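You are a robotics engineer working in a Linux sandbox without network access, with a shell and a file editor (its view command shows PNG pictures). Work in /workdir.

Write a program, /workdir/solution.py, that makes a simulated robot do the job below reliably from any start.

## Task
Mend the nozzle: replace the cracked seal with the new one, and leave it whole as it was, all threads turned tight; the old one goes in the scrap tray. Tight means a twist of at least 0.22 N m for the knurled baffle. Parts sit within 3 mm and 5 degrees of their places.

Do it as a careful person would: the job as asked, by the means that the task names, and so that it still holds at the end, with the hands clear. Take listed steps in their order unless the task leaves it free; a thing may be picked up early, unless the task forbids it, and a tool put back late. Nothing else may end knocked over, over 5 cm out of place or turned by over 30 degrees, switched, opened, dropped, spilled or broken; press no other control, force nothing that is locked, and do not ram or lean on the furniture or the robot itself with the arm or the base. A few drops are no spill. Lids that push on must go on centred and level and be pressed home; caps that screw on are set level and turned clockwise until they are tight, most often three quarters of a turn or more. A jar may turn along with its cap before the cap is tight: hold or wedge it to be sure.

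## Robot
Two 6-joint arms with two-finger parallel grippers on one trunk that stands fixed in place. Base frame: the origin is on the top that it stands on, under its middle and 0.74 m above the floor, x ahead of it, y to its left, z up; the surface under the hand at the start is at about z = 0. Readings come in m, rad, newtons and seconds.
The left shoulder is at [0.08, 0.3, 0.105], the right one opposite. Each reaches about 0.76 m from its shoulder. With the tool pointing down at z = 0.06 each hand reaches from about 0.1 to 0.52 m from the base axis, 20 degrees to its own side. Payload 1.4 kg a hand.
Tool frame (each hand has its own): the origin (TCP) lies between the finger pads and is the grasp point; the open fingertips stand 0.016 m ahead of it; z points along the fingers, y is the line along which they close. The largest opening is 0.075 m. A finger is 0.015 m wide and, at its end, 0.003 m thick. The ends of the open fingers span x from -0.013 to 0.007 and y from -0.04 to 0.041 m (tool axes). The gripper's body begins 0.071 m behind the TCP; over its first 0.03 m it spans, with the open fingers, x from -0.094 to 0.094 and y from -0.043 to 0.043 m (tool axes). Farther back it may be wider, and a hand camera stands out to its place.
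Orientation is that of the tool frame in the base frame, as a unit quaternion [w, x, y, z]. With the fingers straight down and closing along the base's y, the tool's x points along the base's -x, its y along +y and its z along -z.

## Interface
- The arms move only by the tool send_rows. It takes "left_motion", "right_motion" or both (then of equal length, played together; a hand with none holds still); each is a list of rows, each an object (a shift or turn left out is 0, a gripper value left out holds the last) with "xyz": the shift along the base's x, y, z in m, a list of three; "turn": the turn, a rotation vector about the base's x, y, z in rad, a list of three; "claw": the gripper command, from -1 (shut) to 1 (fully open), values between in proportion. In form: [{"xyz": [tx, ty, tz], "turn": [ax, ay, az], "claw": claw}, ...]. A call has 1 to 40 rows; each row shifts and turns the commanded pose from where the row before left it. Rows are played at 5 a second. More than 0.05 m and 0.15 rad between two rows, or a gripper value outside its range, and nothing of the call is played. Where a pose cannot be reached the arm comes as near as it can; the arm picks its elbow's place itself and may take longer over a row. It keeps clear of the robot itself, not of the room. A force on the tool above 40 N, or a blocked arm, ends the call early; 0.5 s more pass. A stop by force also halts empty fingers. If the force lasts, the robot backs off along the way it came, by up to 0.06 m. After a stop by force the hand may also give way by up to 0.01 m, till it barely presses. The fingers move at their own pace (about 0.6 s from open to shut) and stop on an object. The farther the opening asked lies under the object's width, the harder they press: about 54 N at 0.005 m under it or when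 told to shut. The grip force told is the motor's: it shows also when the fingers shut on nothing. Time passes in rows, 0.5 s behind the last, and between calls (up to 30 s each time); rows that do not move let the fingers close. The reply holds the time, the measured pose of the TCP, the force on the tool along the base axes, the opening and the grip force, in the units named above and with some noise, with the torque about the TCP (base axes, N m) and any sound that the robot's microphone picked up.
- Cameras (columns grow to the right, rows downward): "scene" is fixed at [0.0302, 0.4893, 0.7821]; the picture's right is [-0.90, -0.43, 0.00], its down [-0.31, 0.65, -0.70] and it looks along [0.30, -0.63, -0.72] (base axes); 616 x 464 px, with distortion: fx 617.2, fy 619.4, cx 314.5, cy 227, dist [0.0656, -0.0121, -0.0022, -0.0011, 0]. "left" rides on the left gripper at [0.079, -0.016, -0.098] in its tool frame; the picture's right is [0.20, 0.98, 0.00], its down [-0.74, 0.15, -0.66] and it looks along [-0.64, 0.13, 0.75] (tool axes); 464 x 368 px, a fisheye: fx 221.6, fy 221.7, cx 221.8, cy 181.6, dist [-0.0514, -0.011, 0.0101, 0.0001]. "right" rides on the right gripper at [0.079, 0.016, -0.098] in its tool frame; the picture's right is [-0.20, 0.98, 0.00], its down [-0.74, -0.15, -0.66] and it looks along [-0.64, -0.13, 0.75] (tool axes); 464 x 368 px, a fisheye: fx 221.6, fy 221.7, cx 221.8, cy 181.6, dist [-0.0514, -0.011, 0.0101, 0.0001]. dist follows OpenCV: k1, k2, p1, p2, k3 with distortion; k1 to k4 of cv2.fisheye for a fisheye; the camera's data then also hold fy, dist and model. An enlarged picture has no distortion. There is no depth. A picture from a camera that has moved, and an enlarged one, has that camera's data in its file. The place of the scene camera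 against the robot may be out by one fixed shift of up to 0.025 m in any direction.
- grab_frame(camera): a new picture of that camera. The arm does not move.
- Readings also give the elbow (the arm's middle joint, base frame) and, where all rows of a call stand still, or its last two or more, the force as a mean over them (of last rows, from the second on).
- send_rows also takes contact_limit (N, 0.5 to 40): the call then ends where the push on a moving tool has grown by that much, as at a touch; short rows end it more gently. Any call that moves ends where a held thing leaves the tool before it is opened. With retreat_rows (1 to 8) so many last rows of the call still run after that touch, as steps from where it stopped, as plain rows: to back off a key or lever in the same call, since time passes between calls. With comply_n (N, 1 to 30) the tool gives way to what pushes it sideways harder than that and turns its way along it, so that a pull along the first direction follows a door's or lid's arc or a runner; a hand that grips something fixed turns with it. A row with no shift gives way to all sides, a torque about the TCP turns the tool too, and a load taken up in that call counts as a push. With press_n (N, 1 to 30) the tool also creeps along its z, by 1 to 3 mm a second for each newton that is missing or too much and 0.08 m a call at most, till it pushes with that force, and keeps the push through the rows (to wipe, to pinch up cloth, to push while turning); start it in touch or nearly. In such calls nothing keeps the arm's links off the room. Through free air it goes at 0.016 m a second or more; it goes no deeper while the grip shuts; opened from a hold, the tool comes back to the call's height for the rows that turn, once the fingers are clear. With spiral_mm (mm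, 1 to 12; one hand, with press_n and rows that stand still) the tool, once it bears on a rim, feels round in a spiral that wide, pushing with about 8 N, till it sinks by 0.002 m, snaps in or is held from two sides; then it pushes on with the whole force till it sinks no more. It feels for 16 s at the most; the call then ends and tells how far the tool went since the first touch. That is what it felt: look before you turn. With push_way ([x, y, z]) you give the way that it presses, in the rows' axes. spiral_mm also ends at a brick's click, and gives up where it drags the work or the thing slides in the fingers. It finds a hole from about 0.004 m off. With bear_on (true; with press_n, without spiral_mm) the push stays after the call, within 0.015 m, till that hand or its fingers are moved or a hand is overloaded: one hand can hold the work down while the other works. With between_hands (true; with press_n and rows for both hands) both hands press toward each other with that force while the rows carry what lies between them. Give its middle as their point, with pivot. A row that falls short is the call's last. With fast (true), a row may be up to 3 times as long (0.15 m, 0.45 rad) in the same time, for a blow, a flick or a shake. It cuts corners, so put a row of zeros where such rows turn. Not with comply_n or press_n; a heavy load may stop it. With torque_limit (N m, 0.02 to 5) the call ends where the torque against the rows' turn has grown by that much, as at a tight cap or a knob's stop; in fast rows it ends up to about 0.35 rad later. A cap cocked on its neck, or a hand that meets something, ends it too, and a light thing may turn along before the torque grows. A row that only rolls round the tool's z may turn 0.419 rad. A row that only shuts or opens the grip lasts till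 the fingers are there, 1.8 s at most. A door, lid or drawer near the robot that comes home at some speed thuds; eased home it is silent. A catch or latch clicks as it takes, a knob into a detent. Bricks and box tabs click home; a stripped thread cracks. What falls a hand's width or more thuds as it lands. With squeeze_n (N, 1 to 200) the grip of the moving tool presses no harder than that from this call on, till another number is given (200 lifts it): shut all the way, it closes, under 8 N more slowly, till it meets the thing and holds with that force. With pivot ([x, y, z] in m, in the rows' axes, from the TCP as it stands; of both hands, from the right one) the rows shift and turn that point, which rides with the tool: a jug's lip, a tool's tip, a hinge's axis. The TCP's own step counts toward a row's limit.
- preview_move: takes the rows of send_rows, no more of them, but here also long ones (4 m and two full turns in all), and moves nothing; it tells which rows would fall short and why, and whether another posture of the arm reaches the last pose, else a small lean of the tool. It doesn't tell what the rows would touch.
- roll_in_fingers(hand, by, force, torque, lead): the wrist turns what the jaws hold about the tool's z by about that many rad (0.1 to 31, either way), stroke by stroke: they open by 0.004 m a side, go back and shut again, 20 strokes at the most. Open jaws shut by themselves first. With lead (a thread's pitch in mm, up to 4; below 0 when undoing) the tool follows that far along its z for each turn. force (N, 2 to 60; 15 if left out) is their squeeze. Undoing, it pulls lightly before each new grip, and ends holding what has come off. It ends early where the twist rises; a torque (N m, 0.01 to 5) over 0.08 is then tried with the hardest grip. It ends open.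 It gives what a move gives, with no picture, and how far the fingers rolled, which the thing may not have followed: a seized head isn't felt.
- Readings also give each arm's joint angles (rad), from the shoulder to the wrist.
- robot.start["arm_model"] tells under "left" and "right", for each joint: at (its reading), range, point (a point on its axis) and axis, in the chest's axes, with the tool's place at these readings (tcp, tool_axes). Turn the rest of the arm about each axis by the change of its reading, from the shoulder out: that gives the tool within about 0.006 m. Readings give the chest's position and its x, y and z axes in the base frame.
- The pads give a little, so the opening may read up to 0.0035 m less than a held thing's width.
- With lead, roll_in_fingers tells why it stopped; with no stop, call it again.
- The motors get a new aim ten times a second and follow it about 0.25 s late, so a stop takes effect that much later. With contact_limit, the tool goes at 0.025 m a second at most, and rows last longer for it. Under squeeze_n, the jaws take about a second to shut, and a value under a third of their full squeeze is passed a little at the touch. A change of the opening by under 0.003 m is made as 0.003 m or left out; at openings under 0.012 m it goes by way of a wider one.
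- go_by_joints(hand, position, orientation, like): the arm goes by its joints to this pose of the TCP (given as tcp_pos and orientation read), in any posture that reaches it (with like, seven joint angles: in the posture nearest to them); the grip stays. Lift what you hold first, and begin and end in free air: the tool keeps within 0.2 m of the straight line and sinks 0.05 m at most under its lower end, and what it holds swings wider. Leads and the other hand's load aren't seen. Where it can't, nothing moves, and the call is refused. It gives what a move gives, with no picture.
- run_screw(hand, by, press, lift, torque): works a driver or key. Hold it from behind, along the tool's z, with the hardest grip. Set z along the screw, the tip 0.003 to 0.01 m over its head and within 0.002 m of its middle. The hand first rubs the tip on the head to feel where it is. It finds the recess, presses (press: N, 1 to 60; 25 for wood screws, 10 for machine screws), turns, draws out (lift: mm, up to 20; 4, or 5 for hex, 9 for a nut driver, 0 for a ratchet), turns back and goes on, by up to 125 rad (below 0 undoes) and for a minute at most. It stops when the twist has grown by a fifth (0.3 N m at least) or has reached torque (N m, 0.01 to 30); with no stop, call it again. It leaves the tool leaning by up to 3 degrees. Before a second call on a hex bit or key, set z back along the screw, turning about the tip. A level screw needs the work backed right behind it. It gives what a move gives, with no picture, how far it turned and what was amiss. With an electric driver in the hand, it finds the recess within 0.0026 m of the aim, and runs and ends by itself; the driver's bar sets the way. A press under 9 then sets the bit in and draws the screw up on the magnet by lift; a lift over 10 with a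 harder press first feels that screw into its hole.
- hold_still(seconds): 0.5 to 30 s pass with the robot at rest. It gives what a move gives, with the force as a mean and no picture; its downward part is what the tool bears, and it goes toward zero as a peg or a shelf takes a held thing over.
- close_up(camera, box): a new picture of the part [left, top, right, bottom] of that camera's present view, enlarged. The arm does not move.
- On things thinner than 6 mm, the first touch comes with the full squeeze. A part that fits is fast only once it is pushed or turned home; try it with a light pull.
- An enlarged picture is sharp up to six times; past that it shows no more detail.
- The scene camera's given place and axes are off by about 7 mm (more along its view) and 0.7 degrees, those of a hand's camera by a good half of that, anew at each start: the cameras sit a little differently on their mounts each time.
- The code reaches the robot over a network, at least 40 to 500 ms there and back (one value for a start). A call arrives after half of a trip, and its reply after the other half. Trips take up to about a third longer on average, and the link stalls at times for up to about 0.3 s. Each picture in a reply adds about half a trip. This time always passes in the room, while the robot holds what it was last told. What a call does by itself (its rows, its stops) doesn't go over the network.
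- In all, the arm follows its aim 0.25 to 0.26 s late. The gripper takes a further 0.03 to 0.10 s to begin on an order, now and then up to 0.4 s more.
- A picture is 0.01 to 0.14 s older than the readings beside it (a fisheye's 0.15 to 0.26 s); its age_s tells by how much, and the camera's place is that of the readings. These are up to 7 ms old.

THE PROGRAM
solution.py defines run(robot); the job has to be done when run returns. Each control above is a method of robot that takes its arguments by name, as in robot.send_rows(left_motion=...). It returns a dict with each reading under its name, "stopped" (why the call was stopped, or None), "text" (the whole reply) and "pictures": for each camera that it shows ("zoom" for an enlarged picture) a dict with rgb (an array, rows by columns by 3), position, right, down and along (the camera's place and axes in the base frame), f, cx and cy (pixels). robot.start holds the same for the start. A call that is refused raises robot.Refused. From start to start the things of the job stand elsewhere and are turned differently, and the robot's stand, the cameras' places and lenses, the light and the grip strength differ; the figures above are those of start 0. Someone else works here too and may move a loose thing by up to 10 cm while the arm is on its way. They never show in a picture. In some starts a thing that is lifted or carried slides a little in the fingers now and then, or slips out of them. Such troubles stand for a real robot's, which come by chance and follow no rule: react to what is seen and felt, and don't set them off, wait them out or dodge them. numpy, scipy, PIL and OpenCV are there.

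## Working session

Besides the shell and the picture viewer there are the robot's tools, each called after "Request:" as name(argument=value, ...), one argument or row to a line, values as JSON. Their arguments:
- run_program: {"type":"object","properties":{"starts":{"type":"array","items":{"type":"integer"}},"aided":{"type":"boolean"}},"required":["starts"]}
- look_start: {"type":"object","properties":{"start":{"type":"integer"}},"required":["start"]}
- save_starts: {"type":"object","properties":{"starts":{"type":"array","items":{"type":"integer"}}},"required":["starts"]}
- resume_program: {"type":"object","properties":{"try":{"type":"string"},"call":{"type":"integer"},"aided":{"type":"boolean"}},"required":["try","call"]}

Start 0 reads:
time_s: 0.0
left_tcp_pos: [0.3996, 0.2963, 0.1281]
left_orientation: [0.004, -0.004, 1.0, -0.004]
left_force: [-0.9, 0.3, 0.5]
left_torque: [-0.03, -0.04, 0.0]
left_finger_gap: 0.0751
left_grasp_force: 0.1
left_joint angles: [0.005, 0.433, 0.0, 1.283, 1.419, 1.562, 0.014]
left_elbow: [0.1911, 0.2991, 0.345]
right_tcp_pos: [0.309, -0.2969, 0.1302]
right_orientation: [0.005, 0.004, 1.0, 0.003]
right_force: [-0.2, -0.8, 0.1]
right_torque: [0.0, -0.03, 0.01]
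right_finger_gap: 0.0751
right_grasp_force: 0.1
right_joint angles: [0.005, 0.072, 0.0, 1.73, 1.332, 1.564, 0.014]
right_elbow: [0.0992, -0.2999, 0.368]
chest position: [-0.0, 0.0001, 0.105]
chest axes: [[1.0, 0.0, 0.0], [0.0, 1.0, 0.0], [0.0, 0.0, 1.0]]
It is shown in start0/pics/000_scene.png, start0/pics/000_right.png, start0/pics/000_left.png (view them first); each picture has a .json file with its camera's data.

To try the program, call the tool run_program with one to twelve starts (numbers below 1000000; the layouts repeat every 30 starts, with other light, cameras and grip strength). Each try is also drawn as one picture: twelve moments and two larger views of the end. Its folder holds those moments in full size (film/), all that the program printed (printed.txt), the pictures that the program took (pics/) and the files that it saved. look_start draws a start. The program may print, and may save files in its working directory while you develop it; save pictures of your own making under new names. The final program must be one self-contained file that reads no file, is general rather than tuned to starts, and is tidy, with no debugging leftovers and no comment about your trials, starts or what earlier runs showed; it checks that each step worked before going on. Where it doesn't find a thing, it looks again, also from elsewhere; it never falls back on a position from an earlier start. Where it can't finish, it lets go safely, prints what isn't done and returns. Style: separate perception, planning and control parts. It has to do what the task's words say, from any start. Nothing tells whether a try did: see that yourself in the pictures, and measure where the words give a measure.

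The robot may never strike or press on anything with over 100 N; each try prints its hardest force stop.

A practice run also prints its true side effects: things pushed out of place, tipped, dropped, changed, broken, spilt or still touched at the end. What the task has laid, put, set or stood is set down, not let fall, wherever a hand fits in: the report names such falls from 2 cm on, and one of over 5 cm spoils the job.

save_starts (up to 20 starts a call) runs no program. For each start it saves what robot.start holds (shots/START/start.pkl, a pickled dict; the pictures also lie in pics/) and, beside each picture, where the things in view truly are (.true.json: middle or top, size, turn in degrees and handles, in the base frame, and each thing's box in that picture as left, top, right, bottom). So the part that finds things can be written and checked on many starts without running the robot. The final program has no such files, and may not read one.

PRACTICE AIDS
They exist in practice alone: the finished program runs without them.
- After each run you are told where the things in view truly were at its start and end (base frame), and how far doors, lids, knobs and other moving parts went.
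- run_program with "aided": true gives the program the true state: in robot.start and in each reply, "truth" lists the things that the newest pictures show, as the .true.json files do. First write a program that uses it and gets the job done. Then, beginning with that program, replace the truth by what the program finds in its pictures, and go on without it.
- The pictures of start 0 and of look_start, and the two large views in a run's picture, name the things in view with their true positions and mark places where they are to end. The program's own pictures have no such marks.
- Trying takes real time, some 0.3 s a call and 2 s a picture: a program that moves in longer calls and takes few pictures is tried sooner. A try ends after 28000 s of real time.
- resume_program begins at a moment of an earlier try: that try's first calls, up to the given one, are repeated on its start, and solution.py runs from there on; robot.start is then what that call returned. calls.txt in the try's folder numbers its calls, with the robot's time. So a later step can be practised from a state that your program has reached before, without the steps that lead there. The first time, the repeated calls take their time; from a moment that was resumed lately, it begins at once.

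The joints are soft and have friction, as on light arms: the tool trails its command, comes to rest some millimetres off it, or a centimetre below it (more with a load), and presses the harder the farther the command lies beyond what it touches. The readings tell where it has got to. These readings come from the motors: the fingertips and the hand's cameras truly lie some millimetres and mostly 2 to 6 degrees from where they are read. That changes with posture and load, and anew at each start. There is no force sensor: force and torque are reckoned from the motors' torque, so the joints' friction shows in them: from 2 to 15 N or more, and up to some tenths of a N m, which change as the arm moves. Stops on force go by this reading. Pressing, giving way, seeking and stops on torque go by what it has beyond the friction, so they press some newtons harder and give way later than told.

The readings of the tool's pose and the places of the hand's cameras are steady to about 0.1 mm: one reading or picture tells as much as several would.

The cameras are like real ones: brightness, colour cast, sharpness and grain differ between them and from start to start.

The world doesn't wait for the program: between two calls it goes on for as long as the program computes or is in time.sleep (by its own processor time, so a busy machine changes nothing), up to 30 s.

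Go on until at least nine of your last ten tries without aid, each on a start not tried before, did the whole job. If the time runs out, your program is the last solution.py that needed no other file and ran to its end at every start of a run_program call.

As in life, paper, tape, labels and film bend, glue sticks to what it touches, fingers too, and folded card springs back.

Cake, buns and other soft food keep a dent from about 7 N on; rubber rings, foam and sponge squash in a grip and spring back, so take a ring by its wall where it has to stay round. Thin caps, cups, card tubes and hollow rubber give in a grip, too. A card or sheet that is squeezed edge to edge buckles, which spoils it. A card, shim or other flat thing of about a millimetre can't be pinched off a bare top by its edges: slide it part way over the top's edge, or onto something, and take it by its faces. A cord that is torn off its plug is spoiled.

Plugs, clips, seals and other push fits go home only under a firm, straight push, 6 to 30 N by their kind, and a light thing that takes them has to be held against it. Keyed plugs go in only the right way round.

```bash
cd /workdir; ls -laR . | head -50; cat start0/pics/*.json; nproc; free -g; python3 -c "import cv2, scipy, numpy; print(cv2.__version__, scipy.__version__, numpy.__version__)"; python3 --version
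```

```text
.:
total 16
drwxr-xr-x  4 agent agent 4096 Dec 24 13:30 .
drwxr-xr-x 22 root  root  4096 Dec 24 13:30 ..
drwxr-xr-x  2 agent agent 4096 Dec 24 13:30 pics
drwxr-xr-x  3 agent agent 4096 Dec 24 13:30 start0

./pics:
total 8
drwxr-xr-x 2 agent agent 4096 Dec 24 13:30 .
drwxr-xr-x 4 agent agent 4096 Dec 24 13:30 ..

./start0:
total 12
drwxr-xr-x 3 agent agent 4096 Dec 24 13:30 .
drwxr-xr-x 4 agent agent 4096 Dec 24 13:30 ..
drwxr-xr-x 2 agent agent 4096 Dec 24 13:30 pics

./start0/pics:
total 880
drwxr-xr-x 2 agent agent   4096 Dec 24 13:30 .
drwxr-xr-x 3 agent agent   4096 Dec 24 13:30 ..
-rw-r--r-- 1 agent agent    274 Jan  1  1970 000_left.json
-rw-r--r-- 1 agent agent 197888 Jan  1  1970 000_left.png
-rw-r--r-- 1 agent agent    274 Jan  1  1970 000_right.json
-rw-r--r-- 1 agent agent 237962 Jan  1  1970 000_right.png
-rw-r--r-- 1 agent agent    279 Jan  1  1970 000_scene.json
-rw-r--r-- 1 agent agent 434558 Jan  1  1970 000_scene.png
{"position": [0.3206, 0.2803, 0.2257], "right": [-0.2131, 0.977, -0.0103], "down": [0.7327, 0.1667, 0.6597], "along": [0.6462, 0.1331, -0.7514], "f": 221.6, "cx": 221.8, "cy": 181.6, "fy": 221.7, "dist": [-0.0514, -0.011, 0.0101, 0.0001], "model": "fisheye", "age_s": 0.213}{"position": [0.2299, -0.2807, 0.228], "right": [0.2097, 0.9777, 0.0081], "down": [0.7325, -0.1626, 0.661], "along": [0.6476, -0.1326, -0.7503], "f": 221.6, "cx": 221.8, "cy": 181.6, "fy": 221.7, "dist": [-0.0514, -0.011, 0.0101, 0.0001], "model": "fisheye", "age_s": 0.181}{"position": [0.0302, 0.4893, 0.7821], "right": [-0.9029, -0.4299, 0.0], "down": [-0.3086, 0.6482, -0.6961], "along": [0.2992, -0.6285, -0.7179], "f": 617.2, "cx": 314.5, "cy": 227.0, "fy": 619.4, "dist": [0.0656, -0.0121, -0.0022, -0.0011, 0], "model": "radial", "age_s": 0.031}2
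               total        used        free      shared  buff/cache   available
Mem:               3           0           3           0           0           3
Swap:              0           0           0
4.12.0 1.16.1 2.3.5
Python 3.13.15
```

View /workdir/start0/pics/000_scene.png

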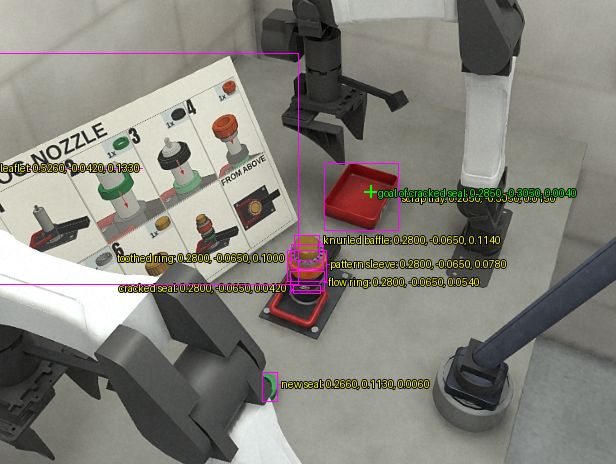

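View /workdir/start0/pics/000_right.png

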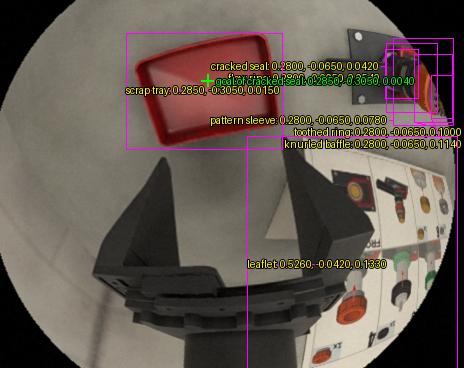

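View /workdir/start0/pics/000_left.png

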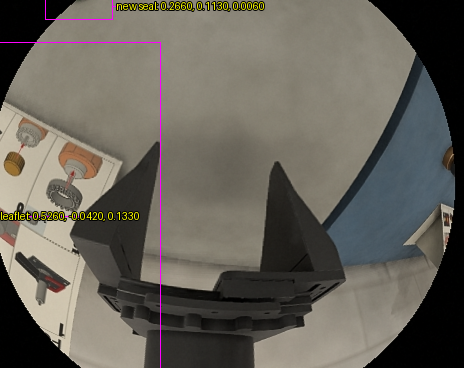

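Request:
save_starts(
  starts=[0,1,2,3,4,5,6,7,8,9,10,11,12,13,14,15,16,17,18,19],
)

```text
shots/0: start.pkl, pics/000_scene.true.json, pics/000_right.true.json, pics/000_left.true.json
shots/1: start.pkl, pics/000_scene.true.json, pics/000_right.true.json, pics/000_left.true.json
shots/2: start.pkl, pics/000_scene.true.json, pics/000_right.true.json, pics/000_left.true.json
shots/3: start.pkl, pics/000_scene.true.json, pics/000_right.true.json, pics/000_left.true.json
start 4: the simulator could not run this start; take another
shots/5: start.pkl, pics/000_scene.true.json, pics/000_right.true.json, pics/000_left.true.json
shots/6: start.pkl, pics/000_scene.true.json, pics/000_right.true.json, pics/000_left.true.json
shots/7: start.pkl, pics/000_scene.true.json, pics/000_right.true.json, pics/000_left.true.json
shots/8: start.pkl, pics/000_scene.true.json, pics/000_right.true.json, pics/000_left.true.json
shots/9: start.pkl, pics/000_scene.true.json, pics/000_right.true.json, pics/000_left.true.json
shots/10: start.pkl, pics/000_scene.true.json, pics/000_right.true.json, pics/000_left.true.json
shots/11: start.pkl, pics/000_scene.true.json, pics/000_right.true.json, pics/000_left.true.json
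shots/12: start.pkl, pics/000_scene.true.json, pics/000_right.true.json, pics/000_left.true.json
shots/13: start.pkl, pics/000_scene.true.json, pics/000_right.true.json, pics/000_left.true.json
shots/14: start.pkl, pics/000_scene.true.json, pics/000_right.true.json, pics/000_left.true.json
shots/15: start.pkl, pics/000_scene.true.json, pics/000_right.true.json, pics/000_left.true.json
shots/16: start.pkl, pics/000_scene.true.json, pics/000_right.true.json, pics/000_left.true.json
shots/17: start.pkl, pics/000_scene.true.json, pics/000_right.true.json, pics/000_left.true.json
shots/18: start.pkl, pics/000_scene.true.json, pics/000_right.true.json, pics/000_left.true.json
shots/19: start.pkl, pics/000_scene.true.json, pics/000_right.true.json, pics/000_left.true.json
```

```bash
cd /workdir; ls shots shots/0 shots/0/pics; cat shots/0/pics/*scene*.true.json; python3 -c "
import pickle
d=pickle.load(open('shots/0/start.pkl','rb'))
for k,v in d.items():
    if k!='pictures': print(k, v)
print({k:list(v.keys()) for k,v in d['pictures'].items()})
"
```

```text
shots:
0
1
10
11
12
13
14
15
16
17
18
19
2
3
5
6
7
8
9

shots/0:
pics
start.pkl

shots/0/pics:
000_left.json
000_left.png
000_left.true.json
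000_right.json
000_right.png
000_right.true.json
000_scene.json
000_scene.png
000_scene.true.json
{"time_s": 0.0, "things": [{"name": "new seal", "centre": [0.266, 0.113, 0.006], "size": [0.045, 0.045, 0.011], "yaw": -42.0, "tilt": 0, "foot_top_z": [0.0, 0.011], "box": [262, 372, 277, 401]}, {"name": "flow ring", "centre": [0.28, -0.065, 0.054], "size": [0.052, 0.052, 0.015], "yaw": -90.0, "tilt": 0, "foot_top_z": [0.047, 0.062], "box": [290, 271, 324, 290]}, {"name": "pattern sleeve", "centre": [0.28, -0.065, 0.078], "size": [0.057, 0.057, 0.032], "yaw": -90.0, "tilt": 0, "foot_top_z": [0.062, 0.094], "box": [287, 250, 326, 281]}, {"name": "toothed ring", "centre": [0.28, -0.065, 0.1], "size": [0.048, 0.048, 0.012], "yaw": -90.0, "tilt": 0, "foot_top_z": [0.094, 0.106], "box": [291, 244, 323, 268]}, {"name": "knurled baffle", "centre": [0.28, -0.065, 0.114], "size": [0.037, 0.037, 0.016], "yaw": -90.0, "tilt": 0, "foot_top_z": [0.106, 0.122], "box": [294, 235, 319, 260]}, {"name": "cracked seal", "centre": [0.28, -0.065, 0.042], "size": [0.045, 0.045, 0.011], "yaw": -90.0, "tilt": 0, "foot_top_z": [0.036, 0.047], "box": [293, 285, 320, 293]}, {"name": "scrap tray", "top": [0.285, -0.305, 0.004], "size": [0.12, 0.09], "yaw": -90.0}, {"name": "scrap tray", "centre": [0.285, -0.305, 0.015], "size": [0.13, 0.1, 0.03], "yaw": -90.0, "tilt": 0, "foot_top_z": [0.0, 0.03], "box": [324, 163, 398, 230]}, {"name": "leaflet", "centre": [0.526, -0.042, 0.133], "size": [0.42, 0.193, 0.265], "yaw": -109.0, "tilt": 0, "foot_top_z": [0.0, 0.265], "box": [-8, 53, 298, 284]}]}stopped None
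text time_s: 0.0
left_tcp_pos: [0.3996, 0.2963, 0.1281]
left_orientation: [0.004, -0.004, 1.0, -0.004]
left_force: [-0.9, 0.3, 0.5]
left_torque: [-0.03, -0.04, 0.0]
left_finger_gap: 0.0751
left_grasp_force: 0.1
left_joint angles: [0.005, 0.433, 0.0, 1.283, 1.419, 1.562, 0.014]
left_elbow: [0.1911, 0.2991, 0.345]
right_tcp_pos: [0.309, -0.2969, 0.1302]
right_orientation: [0.005, 0.004, 1.0, 0.003]
right_force: [-0.2, -0.8, 0.1]
right_torque: [0.0, -0.03, 0.01]
right_finger_gap: 0.0751
right_grasp_force: 0.1
right_joint angles: [0.005, 0.072, 0.0, 1.73, 1.332, 1.564, 0.014]
right_elbow: [0.0992, -0.2999, 0.368]
chest position: [-0.0, 0.0001, 0.105]
chest axes: [[1.0, 0.0, 0.0], [0.0, 1.0, 0.0], [0.0, 0.0, 1.0]]
time_s 0.0
left_tcp_pos [0.3996, 0.2963, 0.1281]
left_orientation [0.004, -0.004, 1.0, -0.004]
left_force [-0.9, 0.3, 0.5]
left_torque [-0.03, -0.04, 0.0]
left_finger_gap 0.0751
left_grasp_force 0.1
left_joint angles [0.005, 0.433, 0.0, 1.283, 1.419, 1.562, 0.014]
left_elbow [0.1911, 0.2991, 0.345]
right_tcp_pos [0.309, -0.2969, 0.1302]
right_orientation [0.005, 0.004, 1.0, 0.003]
right_force [-0.2, -0.8, 0.1]
right_torque [0.0, -0.03, 0.01]
right_finger_gap 0.0751
right_grasp_force 0.1
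right_joint angles [0.005, 0.072, 0.0, 1.73, 1.332, 1.564, 0.014]
right_elbow [0.0992, -0.2999, 0.368]
chest position [-0.0, 0.0001, 0.105]
chest axes [[1.0, 0.0, 0.0], [0.0, 1.0, 0.0], [0.0, 0.0, 1.0]]
arm_model {'left': {'at': [0.00471, 0.43302, 0.0, 1.28247, 1.4193, 1.56155, 0.01326], 'range': [[-2.58309, 3.01942], [-1.53589, 2.05949], [0.0, 0.0], [0.03491, 3.05433], [-1.53589, 1.53589], [0.03491, 3.10669], [-2.05949, 2.05949]], 'point': [[0.06, 0.3, -0.0409], [0.08, 0.2999, 0.0], [0.08, 0.2999, 0.0], [0.1908, 0.2994, 0.2397], [0.4419, 0.2982, 0.2637], [0.4819, 0.298, 0.19], [0.4426, 0.2979, 0.1544]], 'axis': [[0.0, 0.0, -1.0], [0.0047, 1.0, 0.0], [0.0, 0.0, 0.0], [0.0047, 1.0, 0.0], [0.0047, 1.0, 0.0], [1.0, -0.0047, 0.007], [-0.0069, 0.0093, 0.9999]], 'slides': [False, False, False, False, False, False, False], 'tcp': [0.3995, 0.2963, 0.0231], 'tool_axes': [[-0.9999, -0.0085, -0.0068], [-0.0084, 0.9999, -0.0094], [0.0069, -0.0093, -0.9999]]}, 'right': {'at': [0.00559, 0.07103, 0.0, 1.72997, 1.33238, 1.56416, 0.01449], 'range': [[-2.58309, 3.01942], [-1.53589, 2.05949], [0.0, 0.0], [0.03491, 3.05433], [-1.53589, 1.53589], [0.03491, 3.10669], [-2.05949, 2.05949]], 'point': [[0.06, -0.3, -0.0409], [0.08, -0.2999, 0.0], [0.08, -0.2999, 0.0], [0.0988, -0.2998, 0.2634], [0.351, -0.2983, 0.2659], [0.3911, -0.2981, 0.1922], [0.3519, -0.2981, 0.1566]], 'axis': [[0.0, 0.0, 1.0], [-0.0056, 1.0, 0.0], [0.0, 0.0, 0.0], [-0.0056, 1.0, 0.0], [-0.0056, 1.0, 0.0], [-1.0, -0.0056, -0.0083], [0.0082, 0.0067, -0.9999]], 'slides': [False, False, False, False, False, False, False], 'tcp': [0.309, -0.2969, 0.0252], 'tool_axes': [[-0.9999, 0.0089, -0.0082], [0.0089, 0.9999, 0.0067], [0.0082, 0.0067, -0.9999]]}}
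{'scene': ['position', 'right', 'down', 'along', 'f', 'cx', 'cy', 'fy', 'dist', 'model', 'age_s', 'rgb'], 'right': ['position', 'right', 'down', 'along', 'f', 'cx', 'cy', 'fy', 'dist', 'model', 'age_s', 'rgb'], 'left': ['position', 'right', 'down', 'along', 'f', 'cx', 'cy', 'fy', 'dist', 'model', 'age_s', 'rgb']}
```

Request:
save_starts(
  starts=[20,21,22,23,24,25,26,27,28,29,34],
)

```text
shots/20: start.pkl, pics/000_scene.true.json, pics/000_right.true.json, pics/000_left.true.json
shots/21: start.pkl, pics/000_scene.true.json, pics/000_right.true.json, pics/000_left.true.json
shots/22: start.pkl, pics/000_scene.true.json, pics/000_right.true.json, pics/000_left.true.json
shots/23: start.pkl, pics/000_scene.true.json, pics/000_right.true.json, pics/000_left.true.json
shots/24: start.pkl, pics/000_scene.true.json, pics/000_right.true.json, pics/000_left.true.json
shots/25: start.pkl, pics/000_scene.true.json, pics/000_right.true.json, pics/000_left.true.json
shots/26: start.pkl, pics/000_scene.true.json, pics/000_right.true.json, pics/000_left.true.json
shots/27: start.pkl, pics/000_scene.true.json, pics/000_right.true.json, pics/000_left.true.json
shots/28: start.pkl, pics/000_scene.true.json, pics/000_right.true.json, pics/000_left.true.json
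shots/29: start.pkl, pics/000_scene.true.json, pics/000_right.true.json, pics/000_left.true.json
start 34: the simulator could not run this start; take another
```

```bash
cd /workdir; mkdir -p tmp; cat > tmp/mont.py <<'E'
import pickle,glob,os,json,numpy as np,cv2
ids=sorted(int(os.path.basename(p)) for p in glob.glob('shots/*'))
ims=[]
for i in ids:
    d=pickle.load(open(f'shots/{i}/start.pkl','rb'))
    im=d['pictures']['scene']['rgb'][:,:,::-1].copy()
    cv2.putText(im,str(i),(5,25),0,0.9,(0,0,255),2)
    ims.append(im)
    th={}
    for c in ['scene','left','right']:
        for t in json.load(open(f'shots/{i}/pics/000_{c}.true.json'))['things']:
            if 'centre' in t: th[t['name']]=t
    print(i,np.round(d['pictures']['scene']['position'],2),d['left_tcp_pos'],d['right_tcp_pos'])
    for n,t in th.items(): print('    ',n,t['centre'],t['size'],t['yaw'],t['foot_top_z'])
for k in range(0,len(ims),6):
    s=ims[k:k+6]
    while len(s)<6: s.append(np.zeros_like(s[0]))
    cv2.imwrite(f'tmp/m{k//6}.png',np.vstack([np.hstack(s[:3]),np.hstack(s[3:])]))
E
python3 tmp/mont.py | head -120
```

```text
0 [0.03 0.49 0.78] [0.3996, 0.2963, 0.1281] [0.309, -0.2969, 0.1302]
     new seal [0.266, 0.113, 0.006] [0.045, 0.045, 0.011] -42.0 [0.0, 0.011]
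     flow ring [0.28, -0.065, 0.054] [0.052, 0.052, 0.015] -90.0 [0.047, 0.062]
     pattern sleeve [0.28, -0.065, 0.078] [0.057, 0.057, 0.032] -90.0 [0.062, 0.094]
     toothed ring [0.28, -0.065, 0.1] [0.048, 0.048, 0.012] -90.0 [0.094, 0.106]
     knurled baffle [0.28, -0.065, 0.114] [0.037, 0.037, 0.016] -90.0 [0.106, 0.122]
     cracked seal [0.28, -0.065, 0.042] [0.045, 0.045, 0.011] -90.0 [0.036, 0.047]
     scrap tray [0.285, -0.305, 0.015] [0.13, 0.1, 0.03] -90.0 [0.0, 0.03]
     leaflet [0.526, -0.042, 0.133] [0.42, 0.193, 0.265] -109.0 [0.0, 0.265]
1 [-0.21  0.26  0.78] [0.3095, 0.2968, 0.1811] [0.3997, -0.2964, 0.1304]
     new seal [0.228, -0.201, 0.006] [0.045, 0.045, 0.011] 118.0 [0.0, 0.011]
     flow ring [0.315, -0.131, 0.054] [0.052, 0.052, 0.015] -45.0 [0.047, 0.062]
     pattern sleeve [0.315, -0.131, 0.078] [0.057, 0.057, 0.032] -45.0 [0.062, 0.094]
     toothed ring [0.315, -0.131, 0.1] [0.048, 0.048, 0.012] -45.0 [0.094, 0.106]
     knurled baffle [0.315, -0.131, 0.114] [0.037, 0.037, 0.016] -45.0 [0.106, 0.122]
     cracked seal [0.315, -0.131, 0.042] [0.045, 0.045, 0.011] -45.0 [0.036, 0.047]
     scrap tray [0.488, -0.297, 0.015] [0.13, 0.1, 0.03] -45.0 [0.0, 0.03]
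     leaflet [0.479, 0.11, 0.133] [0.42, 0.193, 0.265] -60.0 [0.0, 0.265]
2 [-0.21 -0.46  0.74] [0.3995, 0.2966, 0.1246] [0.3995, -0.297, 0.1307]
     new seal [0.267, 0.148, 0.006] [0.045, 0.045, 0.011] -107.0 [0.0, 0.011]
     flow ring [0.28, -0.065, 0.054] [0.052, 0.052, 0.015] -90.0 [0.047, 0.062]
     pattern sleeve [0.28, -0.065, 0.078] [0.057, 0.057, 0.032] -90.0 [0.062, 0.094]
     toothed ring [0.28, -0.065, 0.1] [0.048, 0.048, 0.012] -90.0 [0.094, 0.106]
     knurled baffle [0.28, -0.065, 0.114] [0.037, 0.037, 0.016] -90.0 [0.106, 0.122]
     cracked seal [0.28, -0.065, 0.042] [0.045, 0.045, 0.011] -90.0 [0.036, 0.047]
     scrap tray [0.285, -0.305, 0.015] [0.13, 0.1, 0.03] -90.0 [0.0, 0.03]
     leaflet [0.501, 0.031, 0.133] [0.42, 0.193, 0.265] -101.0 [0.0, 0.265]
3 [-0.42 -0.08  0.49] [0.3897, 0.2191, 0.1307] [0.3997, -0.2976, 0.1307]
     new seal [0.161, 0.118, 0.006] [0.045, 0.045, 0.011] 2.0 [0.0, 0.011]
     flow ring [0.315, -0.131, 0.054] [0.052, 0.052, 0.015] -45.0 [0.047, 0.062]
     pattern sleeve [0.315, -0.131, 0.078] [0.057, 0.057, 0.032] -45.0 [0.062, 0.094]
     toothed ring [0.315, -0.131, 0.1] [0.048, 0.048, 0.012] -45.0 [0.094, 0.106]
     knurled baffle [0.315, -0.131, 0.114] [0.037, 0.037, 0.016] -45.0 [0.106, 0.122]
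     cracked seal [0.315, -0.131, 0.042] [0.045, 0.045, 0.011] -45.0 [0.036, 0.047]
     scrap tray [0.488, -0.297, 0.015] [0.13, 0.1, 0.03] -45.0 [0.0, 0.03]
     leaflet [0.476, -0.007, 0.133] [0.42, 0.193, 0.265] -43.0 [0.0, 0.265]
5 [-0.06 -0.08  1.  ] [0.3996, 0.2964, 0.1305] [0.3992, -0.2973, 0.1307]
     new seal [0.262, 0.13, 0.006] [0.045, 0.045, 0.011] 153.0 [0.0, 0.011]
     flow ring [0.23, -0.115, 0.054] [0.052, 0.052, 0.015] -90.0 [0.047, 0.062]
     pattern sleeve [0.23, -0.115, 0.078] [0.057, 0.057, 0.032] -90.0 [0.062, 0.094]
     toothed ring [0.23, -0.115, 0.1] [0.048, 0.048, 0.012] -90.0 [0.094, 0.106]
     knurled baffle [0.23, -0.115, 0.114] [0.037, 0.037, 0.016] -90.0 [0.106, 0.122]
     scrap tray [0.235, -0.355, 0.015] [0.13, 0.1, 0.03] -90.0 [0.0, 0.03]
     leaflet [0.542, -0.044, 0.133] [0.42, 0.193, 0.265] -81.0 [0.0, 0.265]
6 [-0.12  0.42  0.83] [0.3995, 0.2962, 0.1305] [0.3997, -0.2968, 0.1308]
     new seal [0.163, 0.038, 0.006] [0.045, 0.045, 0.011] 131.0 [0.0, 0.011]
     flow ring [0.28, -0.065, 0.054] [0.052, 0.052, 0.015] -90.0 [0.047, 0.062]
     pattern sleeve [0.28, -0.065, 0.078] [0.057, 0.057, 0.032] -90.0 [0.062, 0.094]
     toothed ring [0.28, -0.065, 0.1] [0.048, 0.048, 0.012] -90.0 [0.094, 0.106]
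     knurled baffle [0.28, -0.065, 0.114] [0.037, 0.037, 0.016] -90.0 [0.106, 0.122]
     cracked seal [0.28, -0.065, 0.042] [0.045, 0.045, 0.011] -90.0 [0.036, 0.047]
     scrap tray [0.285, -0.305, 0.015] [0.13, 0.1, 0.03] -90.0 [0.0, 0.03]
     leaflet [0.519, -0.031, 0.133] [0.42, 0.193, 0.265] -86.0 [0.0, 0.265]
7 [-0.23  0.47  0.64] [0.3997, 0.2964, 0.1299] [0.3994, -0.2967, 0.1307]
     new seal [0.33, 0.017, 0.006] [0.045, 0.045, 0.011] -49.0 [0.0, 0.011]
     flow ring [0.28, -0.115, 0.054] [0.052, 0.052, 0.015] -90.0 [0.047, 0.062]
     pattern sleeve [0.28, -0.115, 0.078] [0.057, 0.057, 0.032] -90.0 [0.062, 0.094]
     toothed ring [0.28, -0.115, 0.1] [0.048, 0.048, 0.012] -90.0 [0.094, 0.106]
     knurled baffle [0.28, -0.115, 0.114] [0.037, 0.037, 0.016] -90.0 [0.106, 0.122]
     cracked seal [0.28, -0.115, 0.042] [0.045, 0.045, 0.011] -90.0 [0.036, 0.047]
     leaflet [0.518, -0.204, 0.133] [0.42, 0.193, 0.265] -83.0 [0.0, 0.265]
     scrap tray [0.285, -0.355, 0.015] [0.13, 0.1, 0.03] -90.0 [0.0, 0.03]
8 [0.12 0.43 0.86] [0.3994, 0.2964, 0.1294] [0.3083, -0.2972, 0.1302]
     new seal [0.31, -0.124, 0.006] [0.045, 0.045, 0.011] -119.0 [0.0, 0.011]
     flow ring [0.23, -0.065, 0.054] [0.052, 0.052, 0.015] -90.0 [0.047, 0.062]
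     pattern sleeve [0.23, -0.065, 0.078] [0.057, 0.057, 0.032] -90.0 [0.062, 0.094]
     toothed ring [0.23, -0.065, 0.1] [0.048, 0.048, 0.012] -90.0 [0.094, 0.106]
     knurled baffle [0.23, -0.065, 0.114] [0.037, 0.037, 0.016] -90.0 [0.106, 0.122]
     cracked seal [0.23, -0.065, 0.042] [0.045, 0.045, 0.011] -90.0 [0.036, 0.047]
     scrap tray [0.235, -0.305, 0.015] [0.13, 0.1, 0.03] -90.0 [0.0, 0.03]
     leaflet [0.514, -0.054, 0.133] [0.42, 0.193, 0.265] -108.0 [0.0, 0.265]
9 [-0.06  0.1   1.01] [0.3998, 0.2962, 0.1294] [0.3086, -0.2989, 0.1302]
     new seal [0.115, -0.064, 0.006] [0.045, 0.045, 0.011] 129.0 [0.0, 0.011]
     flow ring [0.23, -0.115, 0.054] [0.052, 0.052, 0.015] -90.0 [0.047, 0.062]
     pattern sleeve [0.23, -0.115, 0.078] [0.057, 0.057, 0.032] -90.0 [0.062, 0.094]
     toothed ring [0.23, -0.115, 0.1] [0.048, 0.048, 0.012] -90.0 [0.094, 0.106]
     knurled baffle [0.23, -0.115, 0.114] [0.037, 0.037, 0.016] -90.0 [0.106, 0.122]
     cracked seal [0.23, -0.115, 0.042] [0.045, 0.045, 0.011] -90.0 [0.036, 0.047]
     scrap tray [0.235, -0.355, 0.015] [0.13, 0.1, 0.03] -90.0 [0.0, 0.03]
     leaflet [0.514, -0.057, 0.133] [0.42, 0.193, 0.265] -106.0 [0.0, 0.265]
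10 [-0.03  0.03  0.97] [0.3996, 0.2963, 0.121] [0.3993, -0.2967, 0.1306]
     new seal [0.325, 0.156, 0.006] [0.045, 0.045, 0.011] -56.0 [0.0, 0.011]
     flow ring [0.28, -0.065, 0.054] [0.052, 0.052, 0.015] -90.0 [0.047, 0.062]
     pattern sleeve [0.28, -0.065, 0.078] [0.057, 0.057, 0.032] -90.0 [0.062, 0.094]
     toothed ring [0.28, -0.065, 0.1] [0.048, 0.048, 0.012] -90.0 [0.094, 0.106]
     knurled baffle [0.28, -0.065, 0.114] [0.037, 0.037, 0.016] -90.0 [0.106, 0.122]
     cracked seal [0.28, -0.065, 0.042] [0.045, 0.045, 0.011] -90.0 [0.036, 0.047]
     scrap tray [0.285, -0.305, 0.015] [0.13, 0.1, 0.03] -90.0 [0.0, 0.03]
     leaflet [0.534, -0.071, 0.133] [0.42, 0.193, 0.265] -97.0 [0.0, 0.265]
11 [0.07 0.13 1.  ] [0.397, 0.2968, 0.1311] [0.3995, -0.297, 0.1306]
     new seal [0.147, 0.111, 0.006] [0.045, 0.045, 0.011] 16.0 [0.0, 0.011]
     flow ring [0.28, -0.065, 0.054] [0.052, 0.052, 0.015] -90.0 [0.047, 0.062]
     pattern sleeve [0.28, -0.065, 0.078] [0.057, 0.057, 0.032] -90.0 [0.062, 0.094]
     toothed ring [0.28, -0.065, 0.1] [0.048, 0.048, 0.012] -90.0 [0.094, 0.106]
     knurled baffle [0.28, -0.065, 0.114] [0.037, 0.037, 0.016] -90.0 [0.106, 0.122]
     cracked seal [0.28, -0.065, 0.042] [0.045, 0.045, 0.011] -90.0 [0.036, 0.047]
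     scrap tray [0.285, -0.305, 0.015] [0.13, 0.1, 0.03] -90.0 [0.0, 0.03]
     leaflet [0.585, -0.045, 0.133] [0.42, 0.193, 0.265] -90.0 [0.0, 0.265]
12 [0.11 0.03 1.01] [0.4001, 0.2967, 0.1141] [0.3997, -0.2967, 0.1306]
     new seal [0.202, 0.129, 0.006] [0.045, 0.045, 0.011] -68.0 [0.0, 0.011]
     flow ring [0.28, -0.065, 0.054] [0.052, 0.052, 0.015] -90.0 [0.047, 0.062]
     pattern sleeve [0.28, -0.065, 0.078] [0.057, 0.057, 0.032] -90.0 [0.062, 0.094]
     toothed ring [0.28, -0.065, 0.1] [0.048, 0.048, 0.012] -90.0 [0.094, 0.106]
     knurled baffle [0.28, -0.065, 0.114] [0.037, 0.037, 0.016] -90.0 [0.106, 0.122]
     cracked seal [0.28, -0.065, 0.042] [0.045, 0.045, 0.011] -90.0 [0.036, 0.047]
     scrap tray [0.285, -0.305, 0.015] [0.13, 0.1, 0.03] -90.0 [0.0, 0.03]
     leaflet [0.588, -0.103, 0.133] [0.42, 0.193, 0.265] -97.0 [0.0, 0.265]
13 [0.02 0.05 0.99] [0.3995, 0.2963, 0.118] [0.3997, -0.2967, 0.1308]
     new seal [0.231, 0.076, 0.006] [0.045, 0.045, 0.011] 169.0 [0.0, 0.011]
     flow ring [0.23, -0.065, 0.054] [0.052, 0.052, 0.015] -90.0 [0.047, 0.062]
     pattern sleeve [0.23, -0.065, 0.078] [0.057, 0.057, 0.032] -90.0 [0.062, 0.094]
     toothed ring [0.23, -0.065, 0.1] [0.048, 0.048, 0.012] -90.0 [0.094, 0.106]
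     knurled baffle [0.23, -0.065, 0.114] [0.037, 0.037, 0.016] -90.0 [0.106, 0.122]
     scrap tray [0.235, -0.305, 0.015] [0.13, 0.1, 0.03] -90.0 [0.0, 0.03]
     leaflet [0.528, 0.061, 0.133] [0.42, 0.193, 0.265] -102.0 [0.0, 0.265]
14 [-0.23  0.31  0.68] [0.3086, 0.297, 0.1296] [0.3999, -0.2965, 0.1308]
     new seal [0.368, -0.246, 0.006] [0.045, 0.045, 0.011] -36.0 [0.0, 0.011]
     flow ring [0.315, -0.131, 0.054] [0.052, 0.052, 0.015] -45.0 [0.047, 0.062]
     pattern sleeve [0.315, -0.131, 0.078] [0.057, 0.057, 0.032] -45.0 [0.062, 0.094]
     toothed ring [0.315, -0.131, 0.1] [0.048, 0.048, 0.012] -45.0 [0.094, 0.106]
```

View /workdir/tmp/m0.png

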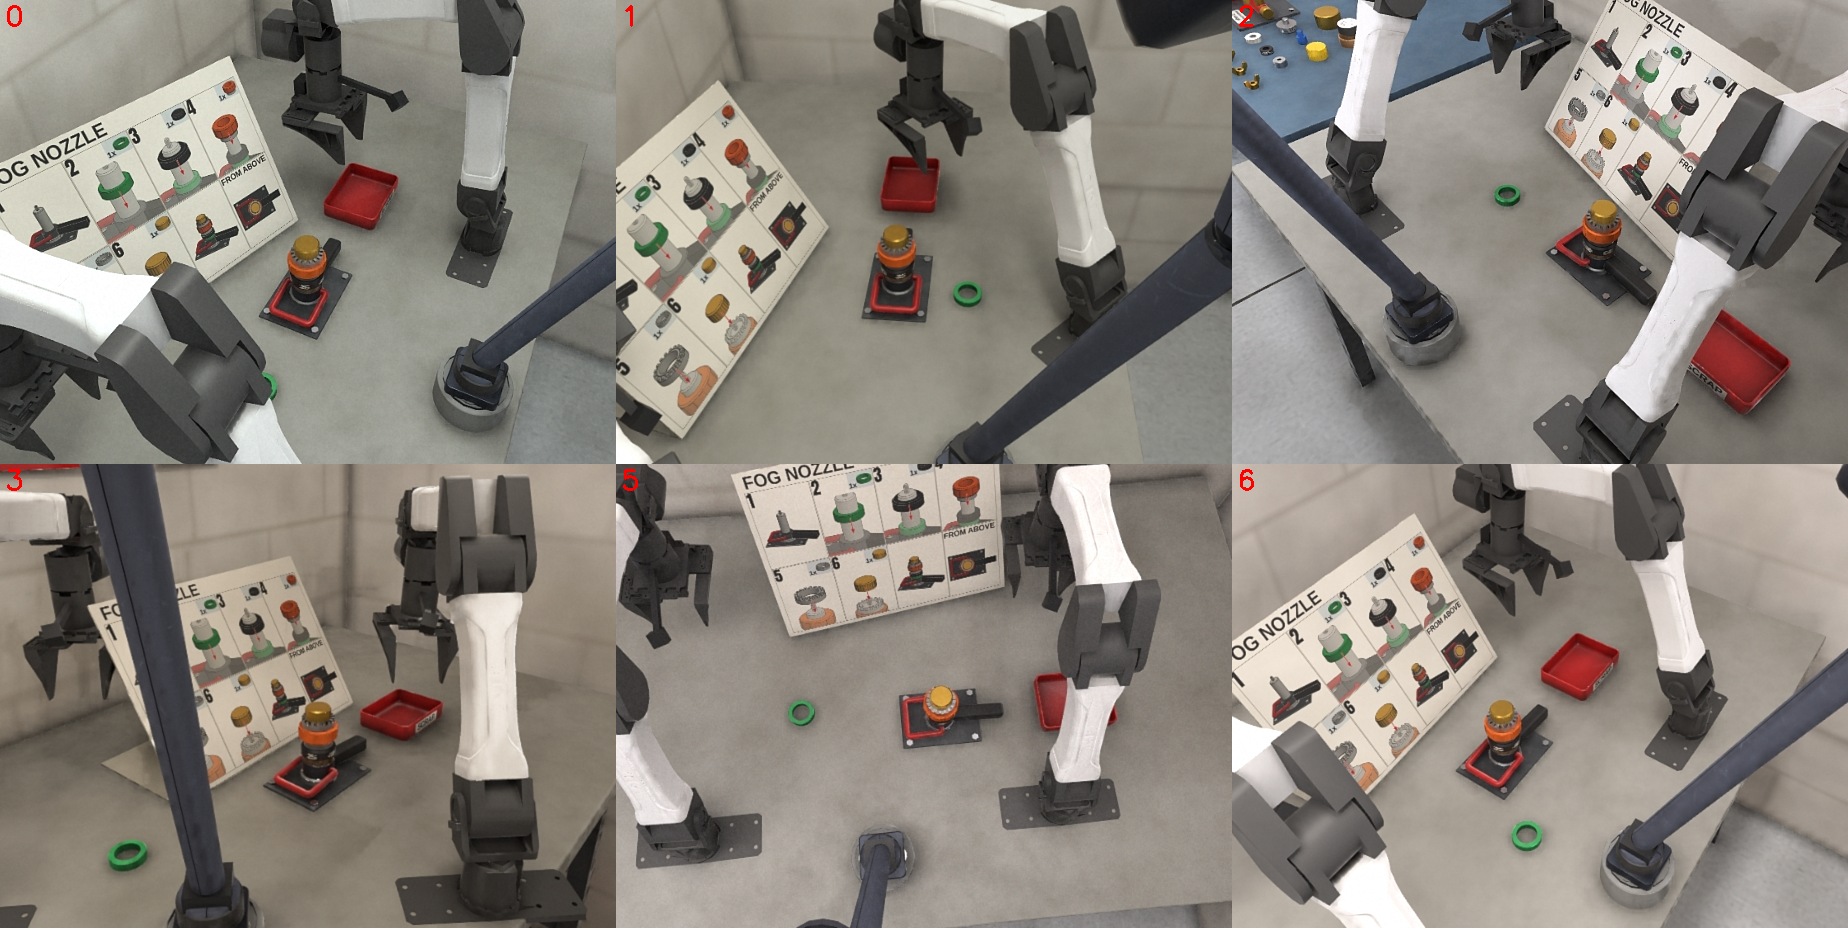

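View /workdir/tmp/m1.png

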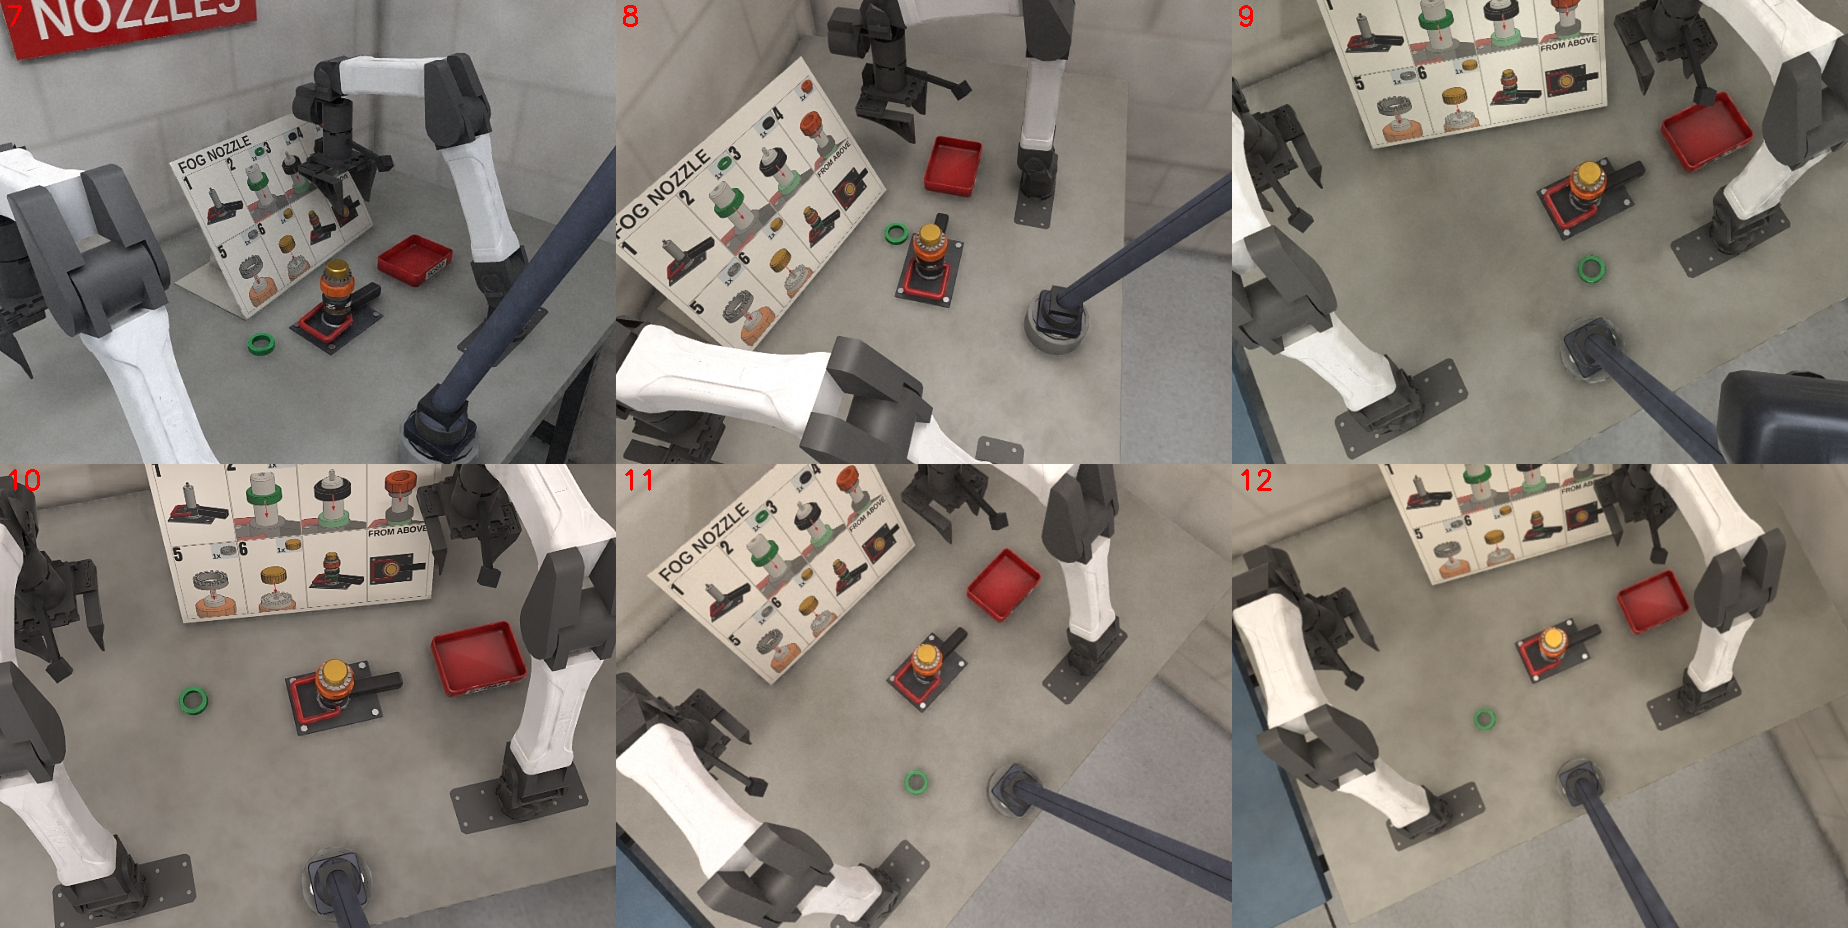

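```bash
cd /workdir; cat > tmp/tab.py <<'E'
import pickle,glob,os,json,numpy as np
ids=sorted(int(os.path.basename(p)) for p in glob.glob('shots/*'))
for i in ids:
    d=pickle.load(open(f'shots/{i}/start.pkl','rb'))
    th={}
    for c in ['scene','left','right']:
        for t in json.load(open(f'shots/{i}/pics/000_{c}.true.json'))['things']:
            if 'centre' in t: th[t['name']]=t
    f=lambda n: (f"{th[n]['centre'][0]:.3f},{th[n]['centre'][1]:.3f}/{th[n]['yaw']:.0f}" if n in th else '-')
    print(i,np.round(d['pictures']['scene']['position'],2),'noz',f('knurled baffle'),'new',f('new seal'),'tray',f('scrap tray'),'leaf',f('leaflet'),[n for n in th if n not in('knurled baffle','new seal','scrap tray','leaflet','flow ring','pattern sleeve','toothed ring','cracked seal')], th['knurled baffle']['foot_top_z'],th['knurled baffle']['size'][0])
E
python3 tmp/tab.py
```

```text
0 [0.03 0.49 0.78] noz 0.280,-0.065/-90 new 0.266,0.113/-42 tray 0.285,-0.305/-90 leaf 0.526,-0.042/-109 [] [0.106, 0.122] 0.037
1 [-0.21  0.26  0.78] noz 0.315,-0.131/-45 new 0.228,-0.201/118 tray 0.488,-0.297/-45 leaf 0.479,0.110/-60 [] [0.106, 0.122] 0.037
2 [-0.21 -0.46  0.74] noz 0.280,-0.065/-90 new 0.267,0.148/-107 tray 0.285,-0.305/-90 leaf 0.501,0.031/-101 [] [0.106, 0.122] 0.037
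3 [-0.42 -0.08  0.49] noz 0.315,-0.131/-45 new 0.161,0.118/2 tray 0.488,-0.297/-45 leaf 0.476,-0.007/-43 [] [0.106, 0.122] 0.037
5 [-0.06 -0.08  1.  ] noz 0.230,-0.115/-90 new 0.262,0.130/153 tray 0.235,-0.355/-90 leaf 0.542,-0.044/-81 [] [0.106, 0.122] 0.037
6 [-0.12  0.42  0.83] noz 0.280,-0.065/-90 new 0.163,0.038/131 tray 0.285,-0.305/-90 leaf 0.519,-0.031/-86 [] [0.106, 0.122] 0.037
7 [-0.23  0.47  0.64] noz 0.280,-0.115/-90 new 0.330,0.017/-49 tray 0.285,-0.355/-90 leaf 0.518,-0.204/-83 [] [0.106, 0.122] 0.037
8 [0.12 0.43 0.86] noz 0.230,-0.065/-90 new 0.310,-0.124/-119 tray 0.235,-0.305/-90 leaf 0.514,-0.054/-108 [] [0.106, 0.122] 0.037
9 [-0.06  0.1   1.01] noz 0.230,-0.115/-90 new 0.115,-0.064/129 tray 0.235,-0.355/-90 leaf 0.514,-0.057/-106 [] [0.106, 0.122] 0.037
10 [-0.03  0.03  0.97] noz 0.280,-0.065/-90 new 0.325,0.156/-56 tray 0.285,-0.305/-90 leaf 0.534,-0.071/-97 [] [0.106, 0.122] 0.037
11 [0.07 0.13 1.  ] noz 0.280,-0.065/-90 new 0.147,0.111/16 tray 0.285,-0.305/-90 leaf 0.585,-0.045/-90 [] [0.106, 0.122] 0.037
12 [0.11 0.03 1.01] noz 0.280,-0.065/-90 new 0.202,0.129/-68 tray 0.285,-0.305/-90 leaf 0.588,-0.103/-97 [] [0.106, 0.122] 0.037
13 [0.02 0.05 0.99] noz 0.230,-0.065/-90 new 0.231,0.076/169 tray 0.235,-0.305/-90 leaf 0.528,0.061/-102 [] [0.106, 0.122] 0.037
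14 [-0.23  0.31  0.68] noz 0.315,-0.131/-45 new 0.368,-0.246/-36 tray 0.488,-0.297/-45 leaf 0.507,0.064/-65 [] [0.106, 0.122] 0.037
15 [-0.34 -0.16  0.7 ] noz 0.315,-0.131/-45 new 0.246,-0.015/-168 tray 0.488,-0.297/-45 leaf 0.466,0.049/-36 [] [0.106, 0.122] 0.037
16 [0.14 0.76 0.34] noz 0.230,-0.065/-90 new 0.194,0.097/165 tray 0.235,-0.305/-90 leaf 0.512,-0.126/-104 [] [0.106, 0.122] 0.037
17 [-0.63 -0.04  0.9 ] noz 0.315,-0.131/-45 new 0.154,0.039/-137 tray 0.488,-0.297/-45 leaf 0.496,0.034/-46 [] [0.106, 0.122] 0.037
18 [-0.63  0.09  0.93] noz 0.315,-0.131/-45 new 0.169,-0.072/105 tray 0.488,-0.297/-45 leaf 0.511,0.125/-46 [] [0.106, 0.122] 0.037
19 [-0.28  0.44  0.64] noz 0.230,-0.115/-90 new 0.379,-0.094/168 tray 0.235,-0.355/-90 leaf 0.552,-0.046/-86 [] [0.106, 0.122] 0.037
20 [-0.05  0.37  0.85] noz 0.280,-0.115/-90 new 0.229,0.067/-37 tray 0.285,-0.355/-90 leaf 0.588,-0.096/-86 [] [0.106, 0.122] 0.037
21 [ 0.   -0.1   1.06] noz 0.230,-0.165/-90 new 0.163,-0.022/-177 tray 0.235,-0.405/-90 leaf 0.503,-0.275/-103 ['gauge rest'] [0.106, 0.122] 0.037
22 [0.04 0.12 0.99] noz 0.280,-0.065/-90 new 0.152,-0.034/122 tray 0.285,-0.305/-90 leaf 0.595,-0.064/-94 [] [0.106, 0.122] 0.037
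23 [0.01 0.18 0.99] noz 0.230,-0.115/-90 new 0.207,0.000/138 tray 0.235,-0.355/-90 leaf 0.522,-0.079/-94 [] [0.106, 0.122] 0.037
24 [ 0.25 -0.42  0.98] noz 0.315,-0.131/-45 new 0.369,-0.045/-143 tray 0.488,-0.297/-45 leaf 0.492,0.085/-34 [] [0.106, 0.122] 0.037
25 [-0.34 -0.15  0.79] noz 0.315,-0.131/-45 new 0.331,-0.258/-111 tray 0.488,-0.297/-45 leaf 0.598,0.048/-44 [] [0.106, 0.122] 0.037
26 [-0.05  0.43  0.83] noz 0.230,-0.115/-90 new 0.340,0.040/38 tray 0.235,-0.355/-90 leaf 0.558,-0.031/-89 [] [0.106, 0.122] 0.037
27 [0.06 0.09 1.02] noz 0.280,-0.165/-90 new 0.243,0.051/12 tray 0.285,-0.405/-90 leaf 0.529,-0.086/-106 ['gauge rest'] [0.106, 0.122] 0.037
28 [-0.39  0.34  0.75] noz 0.230,-0.115/-90 new 0.148,-0.171/47 tray 0.235,-0.355/-90 leaf 0.437,-0.238/-81 [] [0.106, 0.122] 0.037
29 [-0.18  0.31  0.85] noz 0.230,-0.115/-90 new 0.304,0.012/-11 tray 0.235,-0.355/-90 leaf 0.516,-0.011/-85 [] [0.106, 0.122] 0.037
```

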